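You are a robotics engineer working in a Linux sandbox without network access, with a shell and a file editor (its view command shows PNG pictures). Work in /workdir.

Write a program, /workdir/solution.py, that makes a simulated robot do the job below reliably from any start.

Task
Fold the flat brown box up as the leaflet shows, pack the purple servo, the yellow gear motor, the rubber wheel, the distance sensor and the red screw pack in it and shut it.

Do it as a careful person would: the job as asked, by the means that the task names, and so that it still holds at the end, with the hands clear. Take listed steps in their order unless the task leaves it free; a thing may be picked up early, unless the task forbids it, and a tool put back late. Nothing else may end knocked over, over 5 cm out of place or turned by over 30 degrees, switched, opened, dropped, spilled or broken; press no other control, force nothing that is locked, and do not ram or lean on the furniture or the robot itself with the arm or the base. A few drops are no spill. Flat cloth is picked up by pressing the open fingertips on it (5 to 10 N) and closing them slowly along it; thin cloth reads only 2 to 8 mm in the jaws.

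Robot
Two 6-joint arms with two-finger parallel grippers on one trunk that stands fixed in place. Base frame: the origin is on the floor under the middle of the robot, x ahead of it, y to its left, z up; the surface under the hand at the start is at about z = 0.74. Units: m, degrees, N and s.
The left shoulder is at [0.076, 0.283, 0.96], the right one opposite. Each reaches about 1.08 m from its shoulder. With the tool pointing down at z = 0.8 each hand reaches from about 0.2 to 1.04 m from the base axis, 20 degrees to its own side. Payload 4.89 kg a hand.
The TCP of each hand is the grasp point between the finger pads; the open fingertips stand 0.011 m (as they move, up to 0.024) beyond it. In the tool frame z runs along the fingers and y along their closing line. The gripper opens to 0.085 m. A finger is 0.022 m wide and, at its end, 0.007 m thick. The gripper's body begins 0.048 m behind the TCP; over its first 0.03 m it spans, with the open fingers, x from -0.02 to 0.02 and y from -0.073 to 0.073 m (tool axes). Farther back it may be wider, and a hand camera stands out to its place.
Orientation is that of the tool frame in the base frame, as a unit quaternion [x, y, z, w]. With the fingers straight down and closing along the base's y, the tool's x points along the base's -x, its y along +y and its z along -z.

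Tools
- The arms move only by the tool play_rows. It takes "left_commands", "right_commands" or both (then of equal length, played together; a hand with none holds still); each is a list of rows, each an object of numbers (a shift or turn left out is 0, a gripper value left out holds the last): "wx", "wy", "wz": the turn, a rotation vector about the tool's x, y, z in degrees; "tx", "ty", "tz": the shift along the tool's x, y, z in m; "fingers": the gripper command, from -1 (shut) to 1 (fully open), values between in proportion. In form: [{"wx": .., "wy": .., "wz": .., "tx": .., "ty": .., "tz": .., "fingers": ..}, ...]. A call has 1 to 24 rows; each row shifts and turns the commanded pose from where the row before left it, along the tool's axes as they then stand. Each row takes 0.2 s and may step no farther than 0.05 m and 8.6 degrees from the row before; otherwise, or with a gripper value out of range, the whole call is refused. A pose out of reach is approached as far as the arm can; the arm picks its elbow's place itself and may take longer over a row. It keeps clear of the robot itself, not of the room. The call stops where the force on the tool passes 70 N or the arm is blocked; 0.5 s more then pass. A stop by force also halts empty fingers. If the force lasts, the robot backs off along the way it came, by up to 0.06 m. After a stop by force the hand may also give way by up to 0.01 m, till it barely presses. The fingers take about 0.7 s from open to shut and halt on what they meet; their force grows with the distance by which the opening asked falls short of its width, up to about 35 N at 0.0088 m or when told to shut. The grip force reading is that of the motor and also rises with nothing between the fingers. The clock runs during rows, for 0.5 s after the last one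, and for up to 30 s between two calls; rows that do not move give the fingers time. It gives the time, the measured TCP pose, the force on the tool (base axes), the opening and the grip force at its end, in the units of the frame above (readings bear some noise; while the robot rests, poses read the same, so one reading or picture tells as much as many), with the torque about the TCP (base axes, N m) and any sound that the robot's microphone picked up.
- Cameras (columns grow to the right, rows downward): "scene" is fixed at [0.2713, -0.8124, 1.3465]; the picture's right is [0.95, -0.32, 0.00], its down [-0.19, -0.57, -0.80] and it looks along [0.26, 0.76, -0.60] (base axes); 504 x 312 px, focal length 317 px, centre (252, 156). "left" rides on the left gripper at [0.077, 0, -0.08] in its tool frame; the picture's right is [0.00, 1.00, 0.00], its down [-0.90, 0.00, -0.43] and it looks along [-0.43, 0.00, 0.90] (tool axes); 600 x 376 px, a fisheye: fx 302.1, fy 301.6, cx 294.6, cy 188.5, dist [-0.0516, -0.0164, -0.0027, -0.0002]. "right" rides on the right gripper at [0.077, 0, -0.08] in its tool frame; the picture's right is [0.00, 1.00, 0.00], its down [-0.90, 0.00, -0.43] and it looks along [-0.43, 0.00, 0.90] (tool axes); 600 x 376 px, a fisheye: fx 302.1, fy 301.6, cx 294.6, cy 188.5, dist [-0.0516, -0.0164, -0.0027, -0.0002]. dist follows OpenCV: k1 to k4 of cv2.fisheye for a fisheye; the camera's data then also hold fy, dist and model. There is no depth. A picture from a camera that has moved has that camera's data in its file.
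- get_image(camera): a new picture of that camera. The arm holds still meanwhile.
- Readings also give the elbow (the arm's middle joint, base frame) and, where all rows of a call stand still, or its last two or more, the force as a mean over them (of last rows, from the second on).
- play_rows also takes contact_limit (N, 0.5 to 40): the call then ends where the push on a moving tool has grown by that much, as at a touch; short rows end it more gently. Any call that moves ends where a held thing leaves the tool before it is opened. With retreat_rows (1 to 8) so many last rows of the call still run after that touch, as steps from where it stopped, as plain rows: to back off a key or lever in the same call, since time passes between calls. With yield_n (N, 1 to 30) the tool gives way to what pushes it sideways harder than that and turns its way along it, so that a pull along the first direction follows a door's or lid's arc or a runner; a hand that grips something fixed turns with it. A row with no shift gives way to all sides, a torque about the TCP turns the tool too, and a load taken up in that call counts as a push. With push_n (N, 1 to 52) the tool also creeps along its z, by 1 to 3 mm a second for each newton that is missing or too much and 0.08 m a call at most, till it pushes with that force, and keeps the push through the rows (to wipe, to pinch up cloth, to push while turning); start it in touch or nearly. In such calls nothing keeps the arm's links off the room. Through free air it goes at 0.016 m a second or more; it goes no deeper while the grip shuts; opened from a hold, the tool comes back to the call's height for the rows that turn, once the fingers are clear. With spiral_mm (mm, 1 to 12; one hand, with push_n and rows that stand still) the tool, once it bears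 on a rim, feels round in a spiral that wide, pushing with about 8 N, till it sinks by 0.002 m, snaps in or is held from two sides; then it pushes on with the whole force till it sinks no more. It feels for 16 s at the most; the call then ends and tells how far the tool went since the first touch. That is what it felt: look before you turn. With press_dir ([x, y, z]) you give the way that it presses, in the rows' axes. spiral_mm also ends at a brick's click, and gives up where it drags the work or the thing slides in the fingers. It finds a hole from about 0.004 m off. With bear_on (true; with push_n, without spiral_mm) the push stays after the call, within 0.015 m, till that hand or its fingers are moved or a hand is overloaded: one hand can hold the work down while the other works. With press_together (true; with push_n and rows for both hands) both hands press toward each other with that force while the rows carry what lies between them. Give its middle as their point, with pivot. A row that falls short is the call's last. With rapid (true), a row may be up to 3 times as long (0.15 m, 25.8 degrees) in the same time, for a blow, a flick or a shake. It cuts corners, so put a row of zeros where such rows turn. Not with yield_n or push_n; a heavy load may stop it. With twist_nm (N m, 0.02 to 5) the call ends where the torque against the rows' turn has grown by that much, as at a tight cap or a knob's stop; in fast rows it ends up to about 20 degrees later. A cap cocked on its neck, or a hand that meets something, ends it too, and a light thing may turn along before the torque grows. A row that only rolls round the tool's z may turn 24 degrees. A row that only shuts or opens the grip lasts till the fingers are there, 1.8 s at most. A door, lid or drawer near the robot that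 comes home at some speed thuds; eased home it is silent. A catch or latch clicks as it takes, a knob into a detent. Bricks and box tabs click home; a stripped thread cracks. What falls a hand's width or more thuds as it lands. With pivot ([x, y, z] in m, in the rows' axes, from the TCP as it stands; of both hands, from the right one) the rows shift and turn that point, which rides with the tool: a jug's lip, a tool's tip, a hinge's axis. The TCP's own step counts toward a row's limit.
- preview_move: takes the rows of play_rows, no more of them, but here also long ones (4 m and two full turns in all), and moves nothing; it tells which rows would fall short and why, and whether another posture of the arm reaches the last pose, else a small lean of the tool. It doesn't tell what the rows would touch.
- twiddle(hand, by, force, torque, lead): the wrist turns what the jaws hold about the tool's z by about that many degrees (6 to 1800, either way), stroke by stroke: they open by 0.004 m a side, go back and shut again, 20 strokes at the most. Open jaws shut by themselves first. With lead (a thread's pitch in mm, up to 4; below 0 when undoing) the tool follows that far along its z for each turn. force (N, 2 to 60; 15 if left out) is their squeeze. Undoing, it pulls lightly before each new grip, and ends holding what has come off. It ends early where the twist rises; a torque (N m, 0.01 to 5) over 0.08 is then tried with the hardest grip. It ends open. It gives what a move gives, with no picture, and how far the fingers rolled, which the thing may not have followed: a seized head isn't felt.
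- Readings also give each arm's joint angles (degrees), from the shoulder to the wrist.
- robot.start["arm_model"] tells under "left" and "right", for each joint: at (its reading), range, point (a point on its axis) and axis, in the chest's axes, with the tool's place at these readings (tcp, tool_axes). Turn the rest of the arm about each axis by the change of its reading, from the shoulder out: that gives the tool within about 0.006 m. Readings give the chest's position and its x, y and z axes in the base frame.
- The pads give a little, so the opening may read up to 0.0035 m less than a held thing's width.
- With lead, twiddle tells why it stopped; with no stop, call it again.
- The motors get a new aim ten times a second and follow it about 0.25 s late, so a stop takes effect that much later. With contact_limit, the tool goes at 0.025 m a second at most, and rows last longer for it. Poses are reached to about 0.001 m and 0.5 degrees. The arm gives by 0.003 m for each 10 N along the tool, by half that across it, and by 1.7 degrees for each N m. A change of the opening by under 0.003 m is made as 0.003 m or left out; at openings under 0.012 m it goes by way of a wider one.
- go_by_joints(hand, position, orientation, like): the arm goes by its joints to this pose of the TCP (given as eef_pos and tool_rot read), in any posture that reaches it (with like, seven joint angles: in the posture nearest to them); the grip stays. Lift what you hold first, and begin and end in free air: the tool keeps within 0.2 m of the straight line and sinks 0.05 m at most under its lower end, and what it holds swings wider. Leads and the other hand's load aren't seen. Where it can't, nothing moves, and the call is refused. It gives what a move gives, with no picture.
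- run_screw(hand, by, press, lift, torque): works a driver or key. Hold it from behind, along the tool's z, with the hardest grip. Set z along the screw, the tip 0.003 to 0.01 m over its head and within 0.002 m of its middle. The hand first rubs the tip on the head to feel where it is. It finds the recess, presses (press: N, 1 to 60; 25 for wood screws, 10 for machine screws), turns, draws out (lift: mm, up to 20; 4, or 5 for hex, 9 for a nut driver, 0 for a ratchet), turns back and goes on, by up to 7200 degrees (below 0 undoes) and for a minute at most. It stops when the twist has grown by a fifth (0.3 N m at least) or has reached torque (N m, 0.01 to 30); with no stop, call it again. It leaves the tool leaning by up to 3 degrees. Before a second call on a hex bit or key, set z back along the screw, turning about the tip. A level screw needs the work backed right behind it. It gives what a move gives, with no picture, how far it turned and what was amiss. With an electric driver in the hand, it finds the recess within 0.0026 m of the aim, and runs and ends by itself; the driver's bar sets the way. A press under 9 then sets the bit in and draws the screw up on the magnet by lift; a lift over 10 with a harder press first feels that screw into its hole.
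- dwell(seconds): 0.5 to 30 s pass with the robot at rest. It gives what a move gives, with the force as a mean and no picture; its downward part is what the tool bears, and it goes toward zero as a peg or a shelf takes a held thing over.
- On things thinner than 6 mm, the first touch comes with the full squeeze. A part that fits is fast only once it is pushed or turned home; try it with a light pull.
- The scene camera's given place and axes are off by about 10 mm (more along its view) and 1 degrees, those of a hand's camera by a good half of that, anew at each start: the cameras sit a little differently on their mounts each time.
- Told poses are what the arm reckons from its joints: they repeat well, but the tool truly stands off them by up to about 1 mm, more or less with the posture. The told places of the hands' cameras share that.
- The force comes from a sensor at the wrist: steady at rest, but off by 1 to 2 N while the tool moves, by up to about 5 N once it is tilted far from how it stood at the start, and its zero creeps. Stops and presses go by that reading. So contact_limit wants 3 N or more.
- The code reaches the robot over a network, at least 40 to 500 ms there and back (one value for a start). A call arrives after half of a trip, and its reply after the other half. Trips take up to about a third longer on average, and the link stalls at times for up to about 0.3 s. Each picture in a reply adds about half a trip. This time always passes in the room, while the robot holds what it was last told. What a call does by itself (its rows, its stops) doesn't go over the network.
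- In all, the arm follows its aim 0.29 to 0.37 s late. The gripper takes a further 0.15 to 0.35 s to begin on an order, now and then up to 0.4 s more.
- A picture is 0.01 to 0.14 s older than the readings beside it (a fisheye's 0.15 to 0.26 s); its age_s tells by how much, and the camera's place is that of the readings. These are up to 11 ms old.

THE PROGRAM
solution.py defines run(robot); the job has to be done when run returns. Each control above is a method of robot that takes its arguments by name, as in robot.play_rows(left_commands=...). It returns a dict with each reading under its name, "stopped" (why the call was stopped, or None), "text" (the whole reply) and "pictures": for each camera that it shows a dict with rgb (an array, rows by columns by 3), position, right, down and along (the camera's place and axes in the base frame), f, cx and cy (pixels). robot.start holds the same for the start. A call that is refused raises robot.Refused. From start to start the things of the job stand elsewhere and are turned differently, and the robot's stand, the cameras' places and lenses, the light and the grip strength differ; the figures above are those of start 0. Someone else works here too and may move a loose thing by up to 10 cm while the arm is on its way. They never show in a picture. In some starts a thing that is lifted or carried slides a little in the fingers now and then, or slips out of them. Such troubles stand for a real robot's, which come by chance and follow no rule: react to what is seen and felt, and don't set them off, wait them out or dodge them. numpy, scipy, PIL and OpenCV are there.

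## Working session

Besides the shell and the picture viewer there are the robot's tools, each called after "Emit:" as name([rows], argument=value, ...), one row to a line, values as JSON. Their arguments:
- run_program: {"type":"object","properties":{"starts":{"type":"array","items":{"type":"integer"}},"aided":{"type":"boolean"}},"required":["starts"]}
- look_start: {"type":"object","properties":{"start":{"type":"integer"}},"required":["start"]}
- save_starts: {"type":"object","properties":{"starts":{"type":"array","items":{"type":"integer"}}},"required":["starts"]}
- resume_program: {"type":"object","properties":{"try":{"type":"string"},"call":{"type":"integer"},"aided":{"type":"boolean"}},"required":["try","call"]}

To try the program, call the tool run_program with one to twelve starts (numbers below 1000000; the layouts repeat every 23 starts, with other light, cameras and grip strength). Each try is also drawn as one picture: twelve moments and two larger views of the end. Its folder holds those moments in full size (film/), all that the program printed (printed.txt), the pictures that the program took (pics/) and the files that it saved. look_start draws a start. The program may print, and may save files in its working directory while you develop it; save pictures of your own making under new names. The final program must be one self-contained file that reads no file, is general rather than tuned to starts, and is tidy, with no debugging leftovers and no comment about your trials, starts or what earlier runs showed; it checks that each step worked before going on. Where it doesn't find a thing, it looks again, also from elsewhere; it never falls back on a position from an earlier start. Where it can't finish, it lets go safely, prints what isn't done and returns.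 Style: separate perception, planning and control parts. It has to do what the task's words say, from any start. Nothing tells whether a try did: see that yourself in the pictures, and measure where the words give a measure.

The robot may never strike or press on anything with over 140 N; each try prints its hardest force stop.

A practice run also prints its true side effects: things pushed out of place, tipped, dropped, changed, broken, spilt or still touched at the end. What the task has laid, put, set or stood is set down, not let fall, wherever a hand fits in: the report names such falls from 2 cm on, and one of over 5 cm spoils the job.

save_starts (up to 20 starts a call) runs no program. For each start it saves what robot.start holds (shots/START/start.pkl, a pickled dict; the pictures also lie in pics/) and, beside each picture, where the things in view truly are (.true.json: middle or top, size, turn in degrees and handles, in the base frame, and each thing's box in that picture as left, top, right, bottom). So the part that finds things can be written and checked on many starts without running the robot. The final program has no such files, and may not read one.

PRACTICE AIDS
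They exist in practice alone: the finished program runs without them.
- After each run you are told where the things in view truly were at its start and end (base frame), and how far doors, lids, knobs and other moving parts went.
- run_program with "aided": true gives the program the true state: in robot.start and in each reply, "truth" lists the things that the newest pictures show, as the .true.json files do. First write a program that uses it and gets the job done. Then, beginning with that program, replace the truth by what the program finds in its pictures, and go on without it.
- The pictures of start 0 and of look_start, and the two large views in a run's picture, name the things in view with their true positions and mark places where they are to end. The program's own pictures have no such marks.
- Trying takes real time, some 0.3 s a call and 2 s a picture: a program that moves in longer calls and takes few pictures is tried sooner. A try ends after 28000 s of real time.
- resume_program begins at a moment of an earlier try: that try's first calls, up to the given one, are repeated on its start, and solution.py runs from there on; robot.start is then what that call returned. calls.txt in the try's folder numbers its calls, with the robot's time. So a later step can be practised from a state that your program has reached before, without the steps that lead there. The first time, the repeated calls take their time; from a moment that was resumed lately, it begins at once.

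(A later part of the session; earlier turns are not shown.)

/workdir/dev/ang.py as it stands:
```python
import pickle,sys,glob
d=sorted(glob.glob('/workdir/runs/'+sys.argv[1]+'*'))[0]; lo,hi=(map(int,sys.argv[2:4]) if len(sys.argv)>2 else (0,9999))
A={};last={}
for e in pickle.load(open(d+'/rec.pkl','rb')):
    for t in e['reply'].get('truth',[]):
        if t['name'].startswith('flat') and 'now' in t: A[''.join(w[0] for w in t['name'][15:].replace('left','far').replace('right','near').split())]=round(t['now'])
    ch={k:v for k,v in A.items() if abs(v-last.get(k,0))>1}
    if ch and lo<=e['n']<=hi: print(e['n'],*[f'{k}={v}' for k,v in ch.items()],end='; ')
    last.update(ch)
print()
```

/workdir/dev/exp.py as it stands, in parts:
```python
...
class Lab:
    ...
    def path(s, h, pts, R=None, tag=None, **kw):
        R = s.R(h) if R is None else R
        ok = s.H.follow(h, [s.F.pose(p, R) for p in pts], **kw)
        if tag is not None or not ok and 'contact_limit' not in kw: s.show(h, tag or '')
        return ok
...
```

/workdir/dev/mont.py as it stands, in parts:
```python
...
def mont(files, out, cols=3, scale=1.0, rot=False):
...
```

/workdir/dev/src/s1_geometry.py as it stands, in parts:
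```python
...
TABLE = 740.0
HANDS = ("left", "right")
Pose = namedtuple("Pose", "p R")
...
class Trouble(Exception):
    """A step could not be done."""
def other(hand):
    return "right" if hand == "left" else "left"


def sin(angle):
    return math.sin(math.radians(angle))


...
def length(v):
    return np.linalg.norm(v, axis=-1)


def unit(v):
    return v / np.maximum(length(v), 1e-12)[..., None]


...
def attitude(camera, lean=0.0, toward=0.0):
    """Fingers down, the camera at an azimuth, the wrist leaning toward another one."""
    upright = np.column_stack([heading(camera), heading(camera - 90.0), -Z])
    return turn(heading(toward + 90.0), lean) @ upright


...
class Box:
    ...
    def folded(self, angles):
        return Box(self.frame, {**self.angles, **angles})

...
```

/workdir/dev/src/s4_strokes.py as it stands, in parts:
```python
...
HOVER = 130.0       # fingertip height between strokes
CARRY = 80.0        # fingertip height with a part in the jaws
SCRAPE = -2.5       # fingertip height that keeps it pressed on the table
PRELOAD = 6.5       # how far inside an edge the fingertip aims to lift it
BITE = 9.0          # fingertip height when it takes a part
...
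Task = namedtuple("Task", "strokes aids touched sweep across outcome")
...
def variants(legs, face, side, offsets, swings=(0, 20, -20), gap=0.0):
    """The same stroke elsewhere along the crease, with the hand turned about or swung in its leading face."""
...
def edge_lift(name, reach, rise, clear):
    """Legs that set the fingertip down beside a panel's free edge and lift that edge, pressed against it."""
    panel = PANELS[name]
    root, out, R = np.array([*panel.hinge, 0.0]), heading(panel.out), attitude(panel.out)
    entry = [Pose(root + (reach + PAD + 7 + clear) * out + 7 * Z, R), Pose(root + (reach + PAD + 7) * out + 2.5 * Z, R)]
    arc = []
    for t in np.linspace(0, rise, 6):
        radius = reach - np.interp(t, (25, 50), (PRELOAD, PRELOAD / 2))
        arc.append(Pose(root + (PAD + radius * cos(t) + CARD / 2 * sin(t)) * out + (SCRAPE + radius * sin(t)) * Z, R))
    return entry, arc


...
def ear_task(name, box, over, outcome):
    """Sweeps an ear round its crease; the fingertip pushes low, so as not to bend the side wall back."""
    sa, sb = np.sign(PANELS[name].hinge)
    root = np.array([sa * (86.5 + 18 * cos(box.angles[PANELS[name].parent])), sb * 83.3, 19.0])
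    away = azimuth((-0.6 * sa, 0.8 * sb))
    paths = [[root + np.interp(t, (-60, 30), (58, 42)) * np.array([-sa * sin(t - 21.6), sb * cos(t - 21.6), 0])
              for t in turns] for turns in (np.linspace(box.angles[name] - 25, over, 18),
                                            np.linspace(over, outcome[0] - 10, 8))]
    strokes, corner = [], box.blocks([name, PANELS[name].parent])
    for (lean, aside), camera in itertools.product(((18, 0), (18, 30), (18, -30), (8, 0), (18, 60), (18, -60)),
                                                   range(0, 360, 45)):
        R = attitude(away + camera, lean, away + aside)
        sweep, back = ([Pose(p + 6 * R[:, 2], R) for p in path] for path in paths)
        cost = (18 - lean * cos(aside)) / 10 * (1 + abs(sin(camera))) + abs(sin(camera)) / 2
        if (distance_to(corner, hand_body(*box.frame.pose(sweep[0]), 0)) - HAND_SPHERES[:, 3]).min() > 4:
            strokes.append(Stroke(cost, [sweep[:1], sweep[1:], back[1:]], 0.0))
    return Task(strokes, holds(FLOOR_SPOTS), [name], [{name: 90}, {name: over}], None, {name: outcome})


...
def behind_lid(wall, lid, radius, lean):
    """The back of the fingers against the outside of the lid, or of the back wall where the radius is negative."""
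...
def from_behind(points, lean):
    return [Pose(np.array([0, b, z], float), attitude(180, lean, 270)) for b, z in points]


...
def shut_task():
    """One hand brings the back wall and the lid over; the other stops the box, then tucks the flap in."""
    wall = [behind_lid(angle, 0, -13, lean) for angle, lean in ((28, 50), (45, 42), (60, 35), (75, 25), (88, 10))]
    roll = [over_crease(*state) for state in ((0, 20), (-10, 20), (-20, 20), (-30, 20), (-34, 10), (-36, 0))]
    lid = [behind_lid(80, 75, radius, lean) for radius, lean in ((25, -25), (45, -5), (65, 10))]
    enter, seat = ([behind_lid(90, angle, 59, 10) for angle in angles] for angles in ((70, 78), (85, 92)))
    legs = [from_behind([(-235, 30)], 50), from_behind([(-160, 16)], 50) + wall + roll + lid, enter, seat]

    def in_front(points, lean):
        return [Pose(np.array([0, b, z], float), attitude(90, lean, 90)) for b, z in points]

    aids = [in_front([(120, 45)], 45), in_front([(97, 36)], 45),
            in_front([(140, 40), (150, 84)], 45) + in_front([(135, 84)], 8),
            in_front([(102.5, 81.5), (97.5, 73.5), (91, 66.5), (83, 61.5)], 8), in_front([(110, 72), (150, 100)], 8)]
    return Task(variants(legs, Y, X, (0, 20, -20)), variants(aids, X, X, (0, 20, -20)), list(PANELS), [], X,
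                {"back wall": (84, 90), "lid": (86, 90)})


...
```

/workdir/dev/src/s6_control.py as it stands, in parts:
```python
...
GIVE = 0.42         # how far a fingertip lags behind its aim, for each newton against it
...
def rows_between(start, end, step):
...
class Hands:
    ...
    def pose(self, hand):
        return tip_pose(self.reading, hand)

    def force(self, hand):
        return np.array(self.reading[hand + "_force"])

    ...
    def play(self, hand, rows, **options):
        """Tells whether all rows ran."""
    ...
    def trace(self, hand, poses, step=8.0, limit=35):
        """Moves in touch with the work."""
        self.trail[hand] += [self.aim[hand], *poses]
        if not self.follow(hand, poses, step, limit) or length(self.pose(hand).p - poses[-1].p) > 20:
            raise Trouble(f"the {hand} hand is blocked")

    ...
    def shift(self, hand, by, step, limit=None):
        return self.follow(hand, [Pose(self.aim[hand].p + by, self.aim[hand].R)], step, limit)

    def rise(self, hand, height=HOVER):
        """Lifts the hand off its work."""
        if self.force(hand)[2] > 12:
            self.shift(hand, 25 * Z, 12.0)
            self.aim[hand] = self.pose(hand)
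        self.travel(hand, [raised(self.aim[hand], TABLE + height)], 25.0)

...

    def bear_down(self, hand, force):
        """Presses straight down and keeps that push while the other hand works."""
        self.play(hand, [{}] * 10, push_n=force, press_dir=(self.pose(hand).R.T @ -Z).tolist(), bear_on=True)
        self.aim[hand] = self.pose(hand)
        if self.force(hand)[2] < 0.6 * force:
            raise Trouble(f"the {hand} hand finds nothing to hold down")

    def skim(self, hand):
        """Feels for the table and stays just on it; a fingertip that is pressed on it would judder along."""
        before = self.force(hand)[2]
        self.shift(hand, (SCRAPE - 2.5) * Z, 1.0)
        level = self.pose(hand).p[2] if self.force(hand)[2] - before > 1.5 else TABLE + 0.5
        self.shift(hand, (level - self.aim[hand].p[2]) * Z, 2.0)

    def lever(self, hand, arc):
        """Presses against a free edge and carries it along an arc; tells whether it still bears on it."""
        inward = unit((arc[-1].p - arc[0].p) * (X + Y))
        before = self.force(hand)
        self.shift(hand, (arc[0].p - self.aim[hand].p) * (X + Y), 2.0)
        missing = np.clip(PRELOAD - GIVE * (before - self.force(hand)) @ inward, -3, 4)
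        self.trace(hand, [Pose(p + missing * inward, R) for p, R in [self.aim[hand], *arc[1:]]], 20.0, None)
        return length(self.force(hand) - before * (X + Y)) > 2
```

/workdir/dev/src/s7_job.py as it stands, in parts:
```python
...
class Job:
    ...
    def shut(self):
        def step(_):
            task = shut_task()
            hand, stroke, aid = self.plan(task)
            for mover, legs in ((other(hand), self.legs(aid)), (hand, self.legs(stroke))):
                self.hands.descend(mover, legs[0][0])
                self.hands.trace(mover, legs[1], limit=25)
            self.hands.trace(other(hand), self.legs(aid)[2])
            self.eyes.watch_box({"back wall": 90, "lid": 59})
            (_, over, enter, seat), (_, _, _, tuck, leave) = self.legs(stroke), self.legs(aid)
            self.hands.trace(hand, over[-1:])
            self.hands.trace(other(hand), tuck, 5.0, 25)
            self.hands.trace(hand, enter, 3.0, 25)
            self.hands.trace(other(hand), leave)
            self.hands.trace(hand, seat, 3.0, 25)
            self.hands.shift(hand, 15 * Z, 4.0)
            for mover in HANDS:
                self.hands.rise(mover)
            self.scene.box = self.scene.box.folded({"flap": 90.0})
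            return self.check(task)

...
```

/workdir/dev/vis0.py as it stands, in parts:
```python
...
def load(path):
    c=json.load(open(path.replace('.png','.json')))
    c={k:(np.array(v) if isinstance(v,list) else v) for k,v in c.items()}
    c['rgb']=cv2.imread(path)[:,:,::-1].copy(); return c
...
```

```bash
cd /workdir/runs; awk '/plan ns/{c++} c==1' 054_start40/log.txt | cut -c1-70 | head -30; echo ---; awk '/plan ns/{c++} c==3' 054_start40/log.txt | cut -c1-70 | head -22;  echo --- LOCK42; grep -B18 -m1 "did not go home" 054_start42/log.txt | cut -c1-90; echo --- LOCK35; grep -B14 -m1 "is blocked" 054_start35/log.txt | cut -c1-130
```

```text
 plan ns r at -158,0,7 z0.0,0.0,-1.0 aid 50,0 z-0.3,-0.3,-0.9
  41 l 4r 50.0,-0.0,61.9 F -1,-1,-0 g0.0 
  42 l 7r 49.7,-0.1,13.6 F -0,-1,-0 g0.0 
  43 l 10rP 49.9,-0.3,7.4 F -14,5,46 g0.0 
  44 r 4r -158.1,-0.3,62.0 F -1,0,0 g0.0 
  45 r 8r -157.9,-0.3,7.0 F -0,0,0 g0.0 
  46 r 2r -157.3,0.0,2.2 F -1,-0,0 g0.0 
  47 r 6r -157.7,0.1,-0.2 F -2,-2,10 g0.0 
  48 r 3r -157.7,0.1,-0.1 F -1,-1,3 g0.0 
  49 r 8r -154.2,-1.0,0.1 F -1,-0,1 g0.0 stopped in row 4 (right hand)
  50 r 7r -126.5,0.1,35.5 F -1,-0,-1 g0.0 
#50 slip
  51 r 3r -158.8,0.9,35.5 F 0,-0,-1 g0.0 
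  52 r 6r -158.4,-0.5,3.2 F -0,0,0 g0.0 
  53 r 6r -157.8,-0.3,0.1 F -1,-1,7 g0.0 
  54 r 3r -158.1,-0.3,1.0 F -0,-0,0 g0.0 
  55 r 8r -145.1,-0.0,1.0 F -1,-0,-0 g0.0 
  56 r 7r -127.1,-0.3,36.7 F -1,-0,-1 g0.0 
#56 slip
  57 r 3r -157.8,-0.7,36.5 F 0,-0,-0 g0.0 
  58 r 6r -158.1,0.2,2.4 F -1,-0,0 g0.0 
  59 r 6r -158.1,0.2,0.0 F -1,-1,7 g0.0 
  60 r 3r -158.0,0.2,0.0 F -0,-0,0 g0.0 
  61 r 8r -145.2,1.0,0.2 F -0,0,-0 g0.0 
  62 r 7r -127.0,0.3,36.5 F -1,-0,-0 g0.0 
#62 slip
  63 r 3r -158.3,0.4,36.2 F 0,-0,0 g0.0 
  64 r 6r -157.8,0.3,2.4 F 0,-0,0 g0.0 
  65 r 6r -157.6,0.6,0.0 F -1,-2,10 g0.0 
  66 r 3r -157.7,0.5,0.1 F 0,0,1 g0.0 
---
 plan ns l at -158,0,7 z0.0,0.0,-1.0 aid 50,0 z-0.3,0.3,-0.9
  131 r 4r 49.8,0.4,61.8 F 0,-0,1 g0.0 
  132 r 7r 49.8,0.5,13.6 F 0,-0,1 g0.0 
  133 r 10rP 49.9,0.5,6.9 F -9,-2,46 g0.0 
  134 l 4r -157.6,-0.5,61.6 F -1,-0,1 g0.0 
  135 l 8r -157.7,-0.7,6.9 F -0,-0,0 g0.0 
  136 l 2r -157.6,-1.4,2.0 F -0,-1,0 g0.0 
  137 l 6r -157.9,-1.2,0.2 F -3,0,8 g0.0 
  138 l 3r -157.8,-1.2,0.2 F -1,-1,3 g0.0 
  139 l 8r -149.7,-1.0,0.6 F -16,-0,6 g0.0 
  140 l 6r -134.6,-0.6,36.7 F -12,-0,5 g0.0 
  141 l 13r -56.7,-1.3,14.9 F -12,7,35 g0.0 
  142 l 13r -122.4,-0.8,48.2 F 0,-0,-0 g0.0 
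  143 l 5r -122.6,-0.3,130.1 F 0,-1,0 g0.0 
  144 r 4r 49.3,-0.3,16.7 F 1,-0,1 g0.0 
  145 r 6r 50.1,-0.2,130.6 F 0,-0,0 g0.0 
#148 306s ns=86 @390,-169,-14.7
  149 l 9r -23.9,-25.4,129.5 F -1,1,0 g0.0 
  150 r 19r 157.8,-54.3,129.4 F 1,1,0 g0.0 
 plan fs r at 158,-55,9 z-0.0,0.3,-0.9 aid -25,-25 z0.3,-0.3,-0.9
  154 l 4r -25.3,-24.9,61.9 F -0,1,0 g0.0 
  155 l 7r -25.1,-25.2,13.8 F -0,-0,0 g0.0 
--- LOCK42
  234 r 4r -0.7,-49.4,62.6 F -0,-0,1 g0.0 
  235 r 7r -0.2,-49.7,14.1 F -0,-0,1 g0.0 
  236 r 10rP -0.1,-49.6,6.6 F -9,-1,47 g0.0 
  237 l 3r -0.3,114.4,74.8 F -3,-0,1 g85.1 
  238 l 3r -0.1,114.3,63.0 F -4,0,1 g85.1 
  239 l 6r -0.6,89.1,57.0 F -3,-0,1 g85.1 
  240 l 5r -0.2,69.5,65.6 F -5,2,1 g85.1 
  241 l 4r 0.5,54.0,67.5 F -6,4,1 g85.1 
  242 l 4r 0.2,66.0,60.4 F -3,2,2 g58.0 
  243 l 4r 0.4,65.6,53.2 F -3,2,-0 g52.4 
  244 l 4r 0.5,64.7,49.0 F -1,-1,4 g47.6 
  245 l 4r 0.1,66.3,40.2 F -2,0,2 g44.9 
  246 l 3r 1.1,66.1,30.0 F -0,1,4 g44.4 
  247 l 5r 0.1,65.6,10.4 F 0,0,4 g45.3 
  248 l 4r 0.5,74.9,11.4 F 2,-1,0 g26.9 
  249 l 4r 0.6,78.5,12.3 F 0,-10,-0 g20.5 
  250 l 1r 0.3,80.2,12.8 F 1,-3,1 g16.8 
  251 l 1r 0.4,81.5,12.0 F -0,-1,-0 g29.7 
#251 TROUBLE the inner wall did not go home
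--- LOCK35
 plan fw l at -0,114,63 z-0.0,-0.8,-0.6 aid 0,-50 z0.3,0.3,-0.9
  215 r 4r 0.1,-49.6,61.7 F -1,1,0 g0.0 
  216 r 7r 0.3,-50.0,13.3 F -1,0,0 g0.0 
  217 r 10rP 0.3,-49.9,6.7 F -5,-1,46 g0.0 
  218 l 3r -0.6,114.7,75.9 F 1,0,-0 g85.3 
  219 l 3r -0.0,114.9,64.2 F 1,0,0 g85.3 
  220 l 6r -0.1,89.6,58.5 F 1,1,-1 g85.3 
  221 l 5r -0.1,69.6,66.4 F 1,2,-1 g85.3 
  222 l 4r -0.2,54.1,68.4 F 0,5,1 g85.3 
  223 l 4r -0.2,67.1,60.5 F 1,2,1 g58.0 
  224 l 4r -0.2,65.4,54.4 F -0,2,2 g52.7 
  225 l 4r 0.3,65.4,49.9 F -1,0,4 g48.5 
  226 l 4r 0.3,67.2,42.1 F 2,-0,4 g46.0 
  227 l 3r 0.3,66.2,36.3 F -2,3,16 g46.0 
#227 TROUBLE the left hand is blocked
```

```bash
cd /workdir/runs; echo CURL29; grep -B19 -m1 "BAD fw=5" 054_start29/log.txt | cut -c1-70; echo CURL32; grep -B24 -m1 "fw=7 wt" 054_start32/log.txt | cut -c1-70 | tail -19; echo SHUT32;  grep -B22 -m1 "BAD bw=80" 054_start32/log.txt | cut -c1-70; cd ../dev; python3 ang.py 054_start32 395 440;  python3 ang.py 054_start32 505 570; python3 ang.py 054_start42 225 300; python3 ang.py 054_start35 205 275
```

```text
CURL29
#157 310s nbe=54 @369,-31,-5.0
  158 l 11r -0.6,213.8,129.9 F 0,-0,-1 g0.0 
  159 r 10r -0.4,-49.8,130.2 F -0,0,-0 g0.0 
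 plan wt l at 0,214,7 z0.0,0.0,-1.0 aid 0,-50 z-0.4,0.0,-0.9
  163 r 4r -0.7,-50.2,62.1 F 0,1,0 g0.0 
  164 r 7r -0.9,-50.4,13.6 F 0,1,-0 g0.0 
  165 r 10rP -0.6,-50.0,7.0 F -9,-4,44 g0.0 
  166 l 4r 0.2,214.1,61.9 F 1,-1,-0 g0.0 
  167 l 8r -0.2,214.6,6.4 F 1,-1,1 g0.0 
  168 l 2r 0.2,214.7,2.2 F 1,-1,-0 g0.0 
  169 l 6r 0.5,214.0,0.1 F 1,0,8 g0.0 
  170 l 3r 0.3,214.0,0.1 F 2,-0,2 g0.0 
  171 l 8r 0.4,208.1,0.3 F 2,21,4 g0.0 
  172 l 7r 0.2,177.2,71.3 F 0,4,1 g0.0 
  173 l 11r -0.1,104.8,40.2 F 0,-0,-0 g0.0 
  174 l 12r 0.4,195.1,59.8 F 0,-1,-0 g0.0 
  175 l 4r 0.4,194.6,129.5 F 1,-1,-1 g0.0 
  176 r 4r -0.9,-49.9,17.7 F -0,0,-1 g0.0 
  177 r 6r -1.0,-50.4,130.3 F -0,1,-1 g0.0 
#180 354s BAD fw=5 wt=20 @369,-31,-4.8
CURL32
  167 l 8r -0.6,214.6,6.8 F 0,-0,0 g0.0 
  168 l 2r -0.1,214.3,2.1 F 0,1,0 g0.0 
  169 l 6r 0.0,214.5,0.2 F 0,1,6 g0.0 
  170 l 3r -0.5,214.7,0.4 F 0,0,0 g0.0 
  171 l 8r 0.0,208.5,0.5 F -0,22,5 g0.0 
  172 l 7r -0.5,176.4,72.1 F 0,0,-1 g0.0 
#172 slip
  173 l 3r -0.3,214.6,72.4 F 0,0,-0 g0.0 
  174 l 11r -0.4,213.8,1.6 F 0,0,0 g0.0 
  175 l 6r -0.3,213.5,0.2 F 0,1,7 g0.0 
  176 l 3r -0.5,213.5,0.2 F 1,-0,2 g0.0 
  177 l 8r -0.5,208.4,0.3 F 1,24,6 g0.0 
  178 l 7r -0.5,178.0,71.5 F 0,3,0 g0.0 
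  179 l 11r -0.6,104.3,41.1 F 0,3,1 g0.0 
  180 l 12r -0.4,194.9,59.7 F 0,-0,-0 g0.0 
  181 l 4r 0.8,194.7,129.1 F 0,0,-0 g0.0 
  182 r 4r -1.5,0.4,15.8 F 1,0,-0 g0.0 
  183 r 6r -0.7,-0.0,129.5 F 1,0,0 g0.0 
#186 336s fw=7 wt=65 @454,-129,5.8
SHUT32
  503 l 6r -45.8,42.8,130.4 F 0,-0,-1 g42.9 
#504 936s pack l off -1,0 z3 yaw 0 tilt 0
  505 l 14r 0.6,121.2,129.9 F -2,-0,-1 g42.9 
  506 r 9r 0.1,-237.4,130.2 F 1,1,0 g0.0 
  507 l 1r 0.8,121.1,130.0 F -1,-0,-1 g0.0 
 plan l r at -0,-238,32 z0.3,0.7,-0.6 aid 0,122 z-0.3,-0.7,-0.7
  511 l 4r -0.8,121.9,61.8 F -1,0,-1 g0.0 
  512 l 3r -1.0,121.9,46.6 F -1,0,-1 g0.0 
  513 l 5r -1.1,98.7,37.9 F -2,0,-1 g0.0 
  514 r 4r 0.0,-237.7,62.1 F 1,1,0 g0.0 
  515 r 5r 0.2,-238.1,32.0 F 2,1,0 g0.0 
  516 r 24r -1.0,-102.9,38.6 F 0,-0,-1 g0.0 
  517 r 19r -1.2,-44.2,85.4 F 0,0,1 g0.0 
  518 l 18r -0.3,136.1,87.2 F -1,0,-2 g0.0 
  522 r 2r -0.8,-44.7,85.8 F 0,-0,0 g0.0 
  523 l 14r -0.5,83.6,63.8 F -0,3,-1 g0.0 
  524 r 7r -0.5,-36.9,73.7 F -1,-2,6 g0.0 
  525 l 12r 0.2,150.3,102.7 F -1,-1,-1 g0.0 
  526 r 9r -0.6,-22.1,62.7 F 0,0,10 g0.0 
  527 r 5r -0.8,-22.1,74.0 F 1,1,-0 g0.0 
  528 l 3r -0.3,150.4,130.7 F -1,-1,-2 g0.0 
  529 r 4r -1.1,-22.2,130.4 F 0,1,-0 g0.0 
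#532 990s BAD bw=80 l=57 @464,-125,4.7
415 l=29; 419 bw=35; 
519 bw=90 l=58 nbe=90; 530 bw=80 lf=44; 536 bw=50 l=48 nbe=88; 555 bw=87 l=64; 566 bw=90 l=90 lf=90 nbe=90; 
225 fs=76 fw=47 wt=50 ns=68; 256 fs=81 ffe=80 fw=49 wt=56 iw=52 ns=82 nfe=80; 292 fs=89 ffe=90 fw=90 wt=80 iw=99 nfe=90; 294 ns=89; 
206 fs=74 wt=52 fw=47 ns=70; 232 iw=16 wt=59 fw=39 ns=82 nfe=77; 239 fs=79; 268 fs=89 iw=98 ffe=90 wt=81 fw=90 nfe=90; 270 ns=89; 
```

```bash
cd /workdir/dev; for s in 42 35 32 40 29; do python3 ang.py 054_start$s 95 $([ $s = 40 ] && echo 300 || echo 228) | grep -oE "[0-9]+ [^;]*(fs|ns)=[^;]*" | tr '\n' ';'; echo; done; grep -A8 "plan nbe" ../runs/054_start42/log.txt | head -9 | cut -c1-80;  grep -A12 "plan fw" ../runs/054_start42/log.txt | head -14 | cut -c1-80
```

```text
100 fs=82 fbe=-34 ffe=-34;173 nbe=57 ns=64;202 fw=8 wt=62 iw=6 ns=66;225 fs=76 fw=47 wt=50 ns=68;
135 fbe=55 fs=79;154 nbe=52 ns=68;206 fs=74 wt=52 fw=47 ns=70;
136 fs=70 fbe=52;207 fs=72 fw=48 wt=52 ns=77;
146 nbe=-39 ns=86 nfe=-39;169 fbe=-26 fs=80 ffe=-29;205 ns=83 nfe=74;242 nbe=57 ns=68;271 iw=4 wt=66 fw=8 ns=72;294 fs=76 wt=54 fw=47;
225 fs=76 wt=55 fw=47 ns=77;
 plan nbe r at -148,-93,13 z-0.3,-0.0,-1.0 aid 0,30 z-0.3,-0.3,-0.9
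  162 l 4r -0.5,30.0,62.3 F -1,-1,0 g0.0 
  163 l 7r -0.5,29.9,13.5 F -1,-2,1 g0.0 
  164 l 10rP -0.3,30.0,6.7 F -13,4,45 g0.0 
  165 r 4r -148.9,-92.3,62.3 F -0,-0,2 g0.0 
  166 r 8r -148.4,-92.2,13.3 F -0,0,1 g0.0 
  167 r 18r -49.3,-84.0,13.5 F -0,-1,1 g0.0 
  168 r 8r -83.7,-127.4,24.0 F 14,-13,36 g0.0 
  169 r 4r -92.9,-126.5,38.3 F -0,0,0 g0.0 
 plan fw l at 0,202,7 z0.0,0.0,-1.0 aid 0,0 z-0.3,0.3,-0.9
  210 r 4r 0.3,-0.9,62.8 F -0,-0,1 g0.0 
  211 r 7r 0.5,-0.9,14.5 F -0,-0,1 g0.0 
  212 r 10rP 0.7,-0.9,6.8 F -9,-2,46 g0.0 
  213 l 4r -0.1,201.4,61.7 F 0,-1,0 g0.0 
  214 l 8r -0.4,201.3,6.5 F -0,-1,0 g0.0 
  215 l 7r -0.5,160.0,2.2 F -0,-0,1 g0.0 
  216 l 6r -0.2,159.9,-0.2 F -1,1,8 g0.0 
  217 l 3r -0.2,159.9,-0.2 F 1,-0,3 g0.0 
  218 l 8r -0.9,150.8,-0.2 F -2,14,5 g0.0 
  219 l 7r -0.9,132.3,35.0 F -0,2,-2 g0.0 
  220 l 13r -0.1,99.4,42.1 F -1,3,0 g0.0 
  221 l 12r 0.0,154.9,47.0 F -0,-0,0 g0.0 
--
```

```bash
cd /workdir/runs; for s in 42 35 32 40 29; do grep -A7 -E "plan (nbe|fbe|nfe|ffe)" 054_start$s/log.txt | grep -E "plan|18r|19r| 8r|7r" | awk -v s=$s '/plan/{printf "\n%s %s %s %s ",s,$2,$3,$6; next} $4 ~ /,(1[0-9]|2[0-9])\.[0-9]$/ {printf "| %s F%s ",$4,$6}' | cut -c1-200; done | grep -E "nbe|fbe"
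```

```text
42 fbe r z-0.1,0.3,-1.0 | 0.7,-0.8,14.0 F-1,0,1 | 145.8,-91.6,13.1 F-0,-0,1 | 47.3,-83.1,12.6 F-1,-1,1 | 90.4,-125.5,12.6 F-1,-0,1 
42 nbe r z-0.3,-0.0,-1.0 | -0.5,29.9,13.5 F-1,-2,1 | -148.4,-92.2,13.3 F-0,0,1 | -49.3,-84.0,13.5 F-0,-1,1 | -83.7,-127.4,24.0 F14,-13,36 
42 fbe r z0.1,0.1,-1.0 | -0.2,30.3,13.5 F-2,-1,0 | 81.0,-124.0,13.6 F0,-1,1 | 65.4,-45.6,13.6 F-1,-1,0 
42 nbe r z-0.3,0.1,-1.0 | 0.5,30.1,14.5 F-1,-1,0 | -81.0,-123.8,13.9 F-0,-0,2 | -68.2,-46.3,13.9 F1,-1,1 
35 fbe r z0.2,0.2,-1.0 | 0.8,0.3,13.4 F0,0,1 | 144.9,-98.1,13.8 F-1,0,1 | 48.3,-83.9,13.5 F-1,-1,0 | 91.9,-126.0,13.9 F-2,0,0 
35 nbe r z-0.3,0.1,-1.0 | 0.2,0.2,13.9 F1,-0,0 | -148.2,-91.1,12.4 F-0,1,1 | -48.6,-84.1,12.7 F0,-1,0 | -87.8,-128.4,18.2 F6,-9,18 
35 fbe r z0.2,0.2,-1.0 | -0.1,29.9,14.0 F0,1,0 | 81.8,-123.5,12.8 F-1,0,0 | 66.7,-45.0,12.1 F-2,-0,-0 
35 nbe r z-0.2,0.2,-1.0 | -0.3,29.6,13.8 F-0,1,0 | -83.5,-124.4,12.9 F0,0,-1 | -65.9,-45.9,12.7 F1,-0,-1 
32 fbe r z0.3,0.1,-1.0 | -0.4,30.7,14.1 F-0,0,0 | 147.5,-93.6,13.3 F1,0,0 | 49.4,-84.7,13.3 F1,-1,-0 | 92.4,-128.9,18.6 F-4,-6,12 
32 nbe r z-0.2,0.2,-1.0 | -0.1,0.2,14.1 F1,1,0 | -147.4,-89.2,13.2 F0,0,0 | -47.6,-83.6,14.1 F0,-1,0 | -90.9,-126.3,13.8 F0,-0,0 
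32 fbe r z0.2,0.2,-1.0 | 0.7,30.3,14.2 F-0,1,-0 | 84.9,-124.7,13.6 F1,0,0 | 67.7,-46.0,13.8 F-0,0,0 
32 nbe r z-0.2,0.2,-1.0 | -0.9,29.8,13.5 F-0,1,0 | -81.8,-124.1,14.1 F0,1,0 | -66.7,-46.1,13.7 F1,0,0 
40 fbe r z0.2,0.2,-1.0 | 0.6,55.3,13.6 F-0,-1,0 | 143.6,-98.9,13.2 F1,1,0 | 48.3,-82.9,13.6 F1,-0,-0 | 92.0,-125.4,13.6 F1,1,-1 
40 nbe r z-0.3,-0.0,-1.0 | -1.2,55.2,13.3 F-0,-2,0 | -148.8,-87.5,14.3 F-0,-1,1 | -48.5,-84.1,13.8 F-0,-2,1 | -83.4,-128.5,23.9 F14,-14,34 
40 fbe r z0.2,0.2,-1.0 | -0.4,29.9,13.7 F0,-0,0 | 81.8,-123.4,13.7 F1,1,0 | 67.4,-45.5,13.5 F0,0,-1 
40 nbe r z-0.3,0.1,-1.0 | -0.2,30.3,14.2 F-0,-0,0 | -80.6,-124.0,13.8 F0,-1,1 | -67.6,-45.7,13.5 F1,-1,1 
29 fbe r z0.2,0.2,-1.0 | 0.2,0.8,13.7 F1,-1,-0 | 145.9,-92.9,13.9 F0,0,0 | 47.2,-83.3,14.1 F1,-2,0 | 90.0,-126.4,14.3 F-0,0,-0 
29 nbe r z-0.2,0.2,-1.0 | 0.1,54.2,13.7 F1,-1,0 | -147.3,-90.5,12.3 F0,0,0 | -47.4,-84.5,12.9 F0,-1,0 | -90.5,-126.5,12.6 F0,0,1 
29 fbe r z0.2,0.2,-1.0 | -0.4,30.3,13.3 F2,-0,1 | 82.4,-123.7,13.7 F1,-0,0 | 67.4,-45.8,12.8 F-0,-0,-1 
29 nbe r z-0.2,0.2,-1.0 | -0.2,30.3,13.8 F1,-1,1 | -82.8,-123.8,13.5 F-0,1,1 | -67.2,-46.0,13.2 F0,0,-1 
```

```bash
cd /workdir/runs; python3 - <<'E'
import pickle
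L=pickle.load(open('054_start32/rec.pkl','rb'))
import glob
P=sorted(glob.glob('054_start32/pics/*.png'))[3:]
print(len(L),len(P))
f=[p for e,p in zip(L,P) if e['n'] in (519,520,521,530,531,532)]
for e in L:
    if e['n'] in (508,509,510,519,520,521,530,531,532): print(e['n'],[(t['name'][15:],round(t.get('now',0)),[round(c*1000) for c in t.get('pivot',t['centre'])]) for t in e['reply']['truth'] if t['name'].startswith('flat') and t['name'][15:] in ('','lid','lid flap','back wall','front wall')])
import sys; sys.path.insert(0,'../dev'); from mont import mont
mont(f,'/tmp/m.png',3,0.9)
E
```

```text
164 164
508 [('', 0, [464, -129, 741]), ('lid flap', 49, [484, -321, 924]), ('lid', 29, [478, -257, 774]), ('front wall', 90, [455, -43, 741]), ('back wall', 38, [473, -215, 741])]
509 [('', 0, [464, -129, 741]), ('lid flap', 49, [484, -321, 924]), ('lid', 29, [478, -257, 774]), ('front wall', 90, [455, -43, 741]), ('back wall', 38, [473, -215, 741])]
510 [('', 0, [464, -129, 741]), ('lid flap', 49, [484, -321, 924]), ('lid', 29, [478, -257, 774]), ('front wall', 90, [455, -43, 741]), ('back wall', 38, [473, -215, 741])]
519 [('', 0, [464, -127, 741]), ('lid', 58, [472, -213, 794]), ('lid flap', 49, [459, -75, 879]), ('back wall', 90, [472, -213, 741]), ('front wall', 90, [455, -41, 741])]
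520 [('', 0, [464, -127, 741]), ('lid', 58, [472, -213, 794]), ('lid flap', 49, [459, -75, 879]), ('back wall', 90, [472, -213, 741]), ('front wall', 90, [455, -41, 741])]
521 [('', 0, [464, -127, 741]), ('lid', 58, [472, -213, 794]), ('lid flap', 49, [459, -75, 879]), ('back wall', 90, [472, -213, 741]), ('front wall', 90, [455, -41, 741])]
530 [('', 0, [464, -124, 741]), ('lid', 57, [472, -220, 794]), ('lid flap', 44, [462, -102, 906]), ('front wall', 90, [457, -38, 741]), ('back wall', 80, [472, -211, 741])]
531 [('', 0, [464, -124, 741]), ('lid', 57, [472, -220, 794]), ('lid flap', 44, [462, -102, 906]), ('front wall', 90, [457, -38, 741]), ('back wall', 80, [472, -211, 741])]
532 [('', 0, [464, -124, 741]), ('lid', 57, [472, -220, 794]), ('lid flap', 44, [462, -102, 906]), ('front wall', 90, [457, -38, 741]), ('back wall', 80, [472, -211, 741])]
```

View /tmp/m.png

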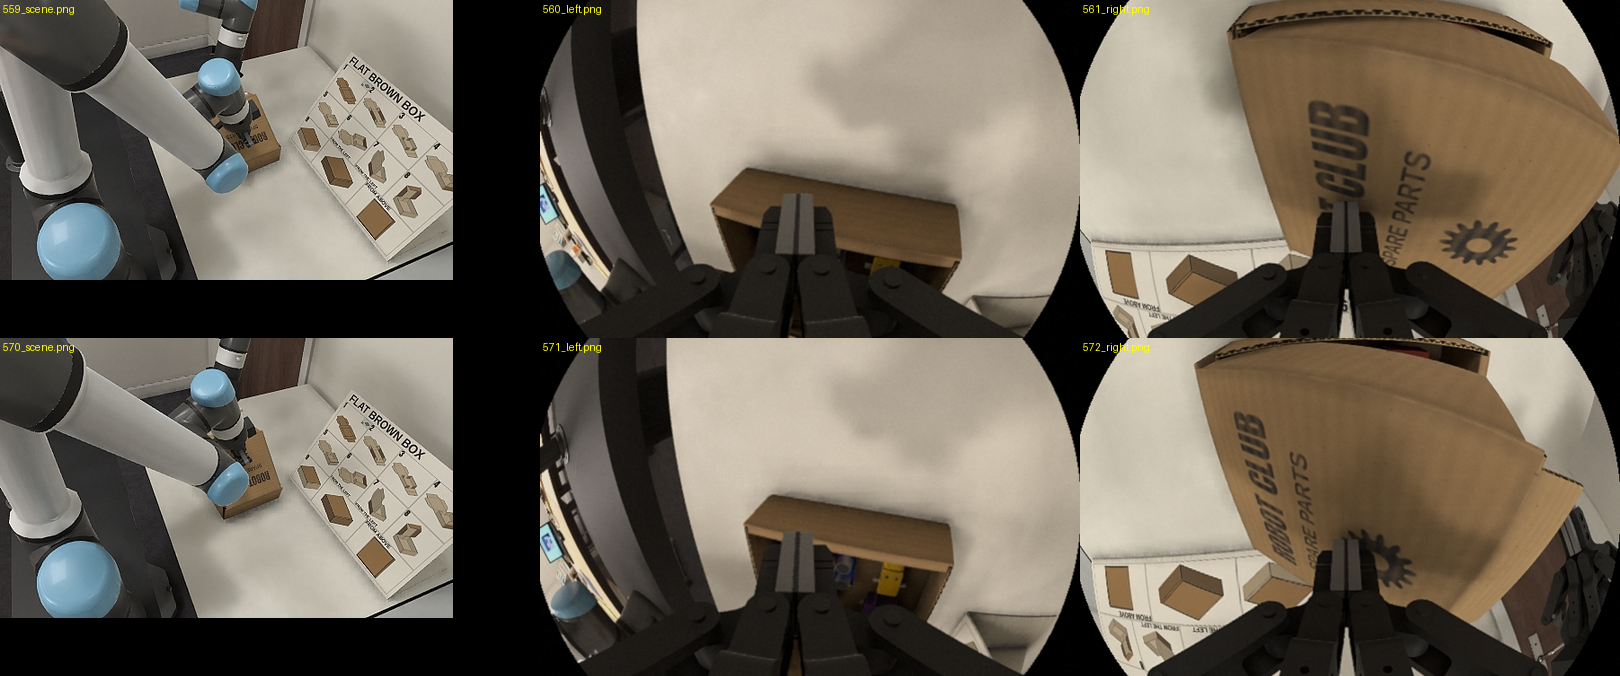

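```bash
cd /workdir/dev; python3 - <<'E'
p='src/s4_strokes.py'; s=open(p).read()
s=s.replace("np.linspace(over, outcome[0] - 10, 8))]","np.linspace(over, outcome[1] - 3, 8))]")
s=s.replace("SCRAPE = -2.5       # fingertip height that keeps it pressed on the table\n","")
s=s.replace("(SCRAPE + radius * sin(t)) * Z","(radius * sin(t) - 2.5 * (t > 0)) * Z")
old=s[s.index("    enter, seat = ([behind_lid"):s.index("    return Task(variants(legs, Y, X, (0, 20, -20)), variants(aids")]
new='''    lower = [[behind_lid(90, angle, 59, 10)] for angle in (72, 84, 93)]
    legs = [from_behind([(-235, 30)], 50), from_behind([(-160, 16)], 50) + wall + roll + lid, *lower]

    def in_front(points, lean):
        return [Pose(np.array([0, b, z], float), attitude(90, lean, 90)) for b, z in points]

    aids = [in_front([(120, 45)], 45), in_front([(97, 36)], 45),
            in_front([(140, 40), (150, 84)], 45) + in_front([(135, 84)], 8),
            in_front([(102.5, 81.5), (97.5, 73.5), (91, 66.5), (82, 62)], 8), in_front([(80, 64)], 30),
            in_front([(110, 75), (150, 100)], 30)]
'''
s=s.replace(old,new); open(p,'w').write(s)

p='src/s6_control.py'; s=open(p).read()
old=s[s.index('    def bear_down'):]
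new='''    def bear_down(self, hand, force):
        """Presses straight down and keeps that push while the other hand works."""
        def press(rows):
            self.play(hand, rows, push_n=force, press_dir=(self.pose(hand).R.T @ -Z).tolist(), bear_on=True)

        before = self.force(hand)
        press([{}] * 10)
        p, R = self.pose(hand)
        # The arm bends sideways as it presses; unrelieved, that would drag the card along.
        press(rows_between(Pose(p, R), Pose(p + GIVE * (self.force(hand) - before) * (X + Y), R), 3.0) + [{}] * 2)
        self.aim[hand] = self.pose(hand)
        if self.force(hand)[2] < 0.6 * force:
            raise Trouble(f"the {hand} hand finds nothing to hold down")

    def nudge(self, hand, by, step):
        self.trace(hand, [Pose(self.aim[hand].p + by, self.aim[hand].R)], step, None)

    def skim(self, hand):
        """Feels for the table and stays just over it; a fingertip that is pressed on it would judder along."""
        before = self.force(hand)[2]
        self.nudge(hand, (TABLE - 1.5 - self.aim[hand].p[2]) * Z, 0.5)
        level = self.pose(hand).p[2] if self.force(hand)[2] - before > 1.5 else TABLE
        self.nudge(hand, (level + 0.5 - self.aim[hand].p[2]) * Z, 2.0)

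    def lever(self, hand, arc):
        """Presses against a free edge and carries it along an arc; tells whether it still bears on it."""
        inward = unit((arc[-1].p - arc[0].p) * (X + Y))
        before = self.force(hand)
        self.nudge(hand, (arc[0].p - self.aim[hand].p) * (X + Y), 2.0)
        missing = np.clip(PRELOAD - GIVE * (before - self.force(hand)) @ inward, -3, 4)
        self.trace(hand, [Pose(p + missing * inward, R) for p, R in [self.aim[hand], *arc[1:]]], 20.0, None)
        return length(self.force(hand) - before) > 2
'''
s=s.replace(old,new); open(p,'w').write(s)

p='src/s7_job.py'; s=open(p).read()
old=s[s.index("            (_, over, enter, seat)"):s.index("            self.scene.box = self.scene.box.folded({\"flap\"")]
new='''            self.hands.trace(hand, self.legs(stroke)[1][-1:])
            for tuck, lower in zip(self.legs(aid)[3:], self.legs(stroke)[2:]):
                self.hands.trace(other(hand), tuck, 5.0, 25)
                self.hands.trace(hand, lower, 3.0, 25)
            self.hands.shift(hand, 15 * Z, 4.0)
            for mover in HANDS:
                self.hands.rise(mover, 2 * HOVER)
'''
s=s.replace(old,new); open(p,'w').write(s)
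E
python3 - <<'E'
import pickle,glob,json,numpy as np,cv2
from PIL import Image
rows=[]
for run in ('054_start42','054_start32','054_start40','054_start35'):
    L=pickle.load(open(f'/workdir/runs/{run}/rec.pkl','rb')); P=sorted(glob.glob(f'/workdir/runs/{run}/pics/*.png'))[3:]
    row=[]
    for name in ('purple servo','yellow gear motor','rubber wheel','distance sensor','red screw pack'):
        best=None
        for e,p in zip(L,P):
            if e['camera']=='scene': continue
            c=e['reply']['pictures'][e['camera']]
            for t in e['reply']['truth']:
                if t['name']==name and t['centre'][2]<0.7505:
                    d=np.array(t['centre'])-c['position']; v=np.array([d@c['right'],d@c['down'],d@c['along']]); th=np.arctan2(np.hypot(*v[:2]),v[2])
                    sc=np.linalg.norm(d)+0.3*th
                    if best is None or sc<best[0]: best=(sc,p,v,th,c)
        sc,p,v,th,c=best; u=v[:2]/np.hypot(*v[:2])*th*c['f']+[c['cx'],c['cy']]
        row.append(np.array(Image.open(p).convert('RGB').crop((int(u[0])-70,int(u[1])-60,int(u[0])+70,int(u[1])+60)).resize((308,264),Image.BICUBIC)))
    rows.append(np.hstack(row))
Image.fromarray(np.vstack(rows)).save('/tmp/m.png')
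E
```

```text
(no output)
```

View /tmp/m.png

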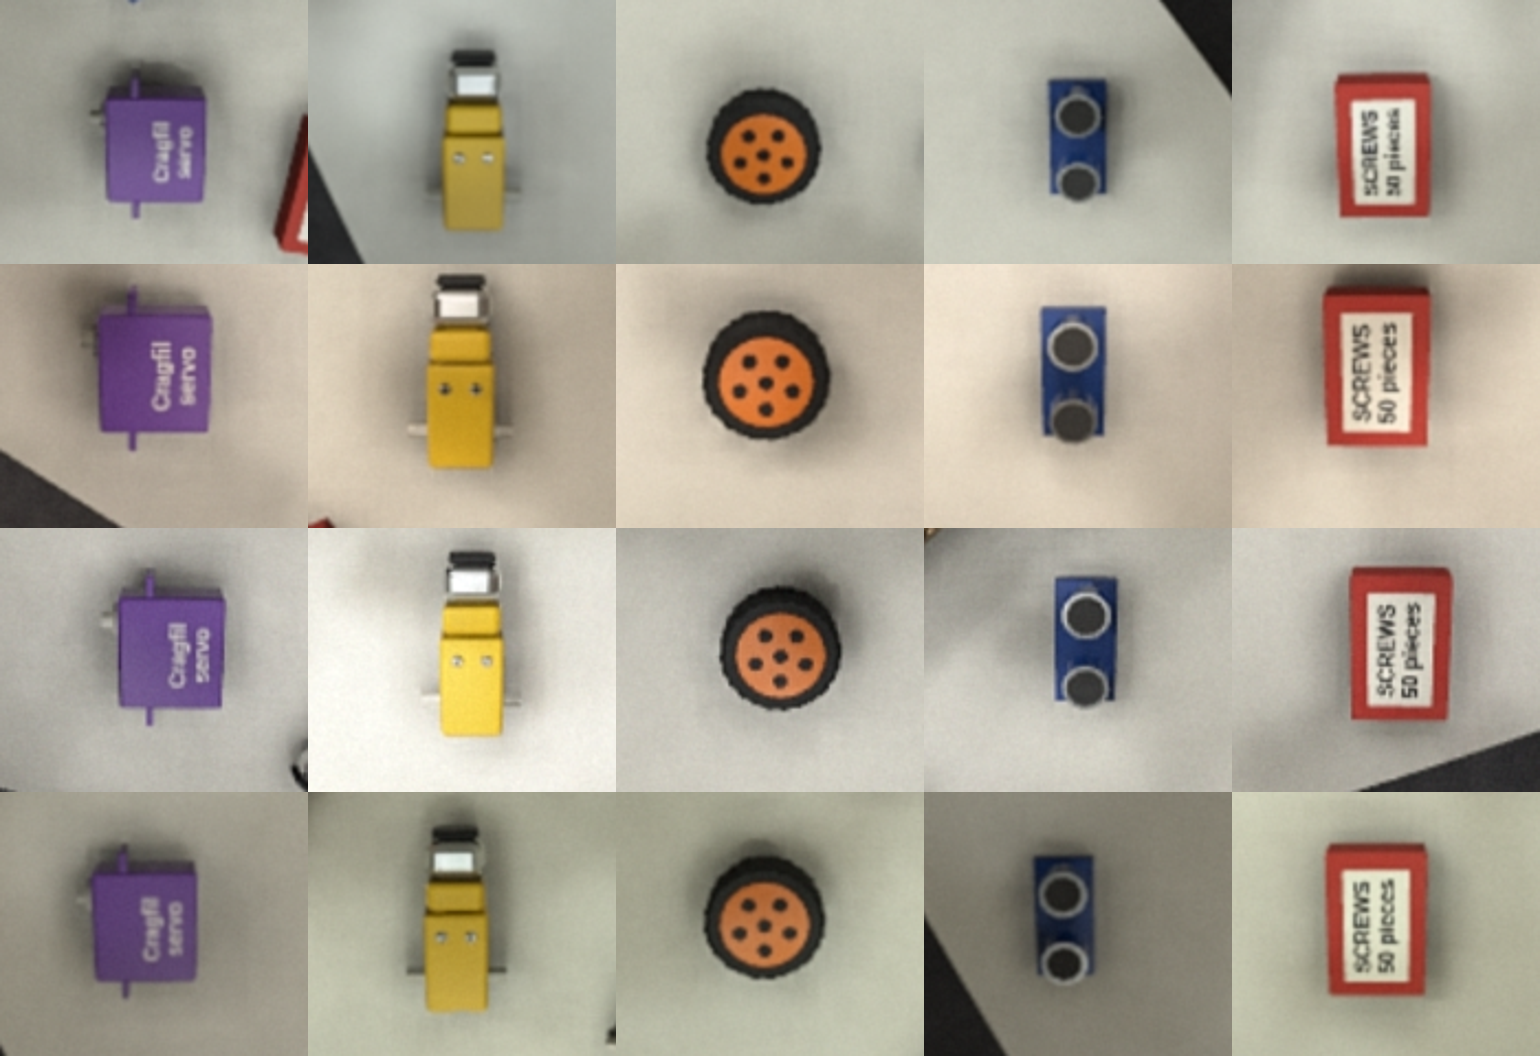

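```bash
cd /workdir/dev; python3 - <<'E'
import pickle
L=pickle.load(open('/workdir/runs/054_start32/rec.pkl','rb'))
e=L[1]; print({k:(v if k not in('truth','text') else '...') for k,v in e['reply'].items()})
print([(e['n'],e['camera'][0],e['label']) for e in L[:26]])
T={}
for e in L[:12]: T.update({t['name']:t for t in e['reply']['truth']})
for n,t in T.items(): print(n[-16:],[round(v*1000,1) for v in t.get('size',[])],end='; ')
print(); print(T['flat brown box left lid wing']); print(T['box leaflet'])
S=pickle.load(open('/workdir/shots/0/start.pkl','rb')); print({k:v for k,v in S['pictures']['scene'].items() if k!='rgb'})
E
```

```text
{'stopped': None, 'text': '...', 'taken': '', 'truth': '...', 'pictures': {'left': {'position': array([0.3429, 0.2003, 1.1744]), 'right': array([ 0.0034,  1.    , -0.0023]), 'down': array([ 0.9048, -0.002 ,  0.4257]), 'along': array([ 0.4257, -0.0036, -0.9048]), 'f': 302.1, 'cx': 294.6, 'cy': 188.5, 'fy': 301.6, 'dist': array([-0.0516, -0.0164, -0.0027, -0.0002]), 'model': 'fisheye', 'age_s': 0.213}}}
[(5, 's', ''), (8, 'l', ''), (9, 'r', ''), (12, 'l', ''), (13, 'r', ''), (16, 'l', ''), (17, 'r', ''), (20, 'l', ''), (21, 'r', ''), (24, 'l', ''), (25, 'r', ''), (28, 'l', ''), (29, 'r', ''), (32, 'l', ''), (33, 'r', ''), (35, 'l', ''), (36, 'r', ''), (40, 's', ''), (41, 'l', ''), (42, 'r', ''), (58, 's', 'ns'), (59, 'l', 'ns'), (60, 'r', 'ns'), (63, 's', 'ns'), (64, 'l', 'ns'), (65, 'r', 'ns')]
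flat brown box [173.0, 173.0, 3.0]; purple servo [54.0, 42.0, 20.0]; brown box inside [146.0, 136.0]; ellow gear motor [65.0, 36.0, 19.0]; rubber wheel [41.0, 41.0, 18.0]; distance sensor [46.0, 22.0, 18.0]; red screw pack [52.0, 34.0, 18.0]; wn box left side []; ox left back ear []; wn box back wall []; box leaflet [420.0, 193.0, 265.0]; x left front ear []; n box front wall []; ox left lid wing []; door lever []; at brown box lid []; x right lid wing []; own box lid flap []; n box inner wall []; x right back ear []; own box wall top []; n box right side [];  right front ear []; 
{'name': 'flat brown box left lid wing', 'centre': [0.573, -0.341, 0.741], 'handles': [[0.59, -0.352, 0.741]], 'moves': 'turns', 'axis': [0.1, -1.0, 0.0], 'pivot': [0.552, -0.34, 0.741], 'now': 0.0, 'shut_open': [90.0, 0.0], 'seen': 28}
{'name': 'box leaflet', 'centre': [0.729, -0.348, 0.873], 'size': [0.42, 0.193, 0.265], 'yaw': -87.0, 'tilt': 0, 'foot_top_z': [0.74, 1.005], 'seen': 13}
{'position': array([ 0.2713, -0.8124,  1.3465]), 'right': array([ 0.9468, -0.3217,  0.    ]), 'down': array([-0.1934, -0.5693, -0.799 ]), 'along': array([ 0.257 ,  0.7565, -0.6013]), 'f': 316.7, 'cx': 252.0, 'cy': 156.0, 'age_s': 0.089}
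```

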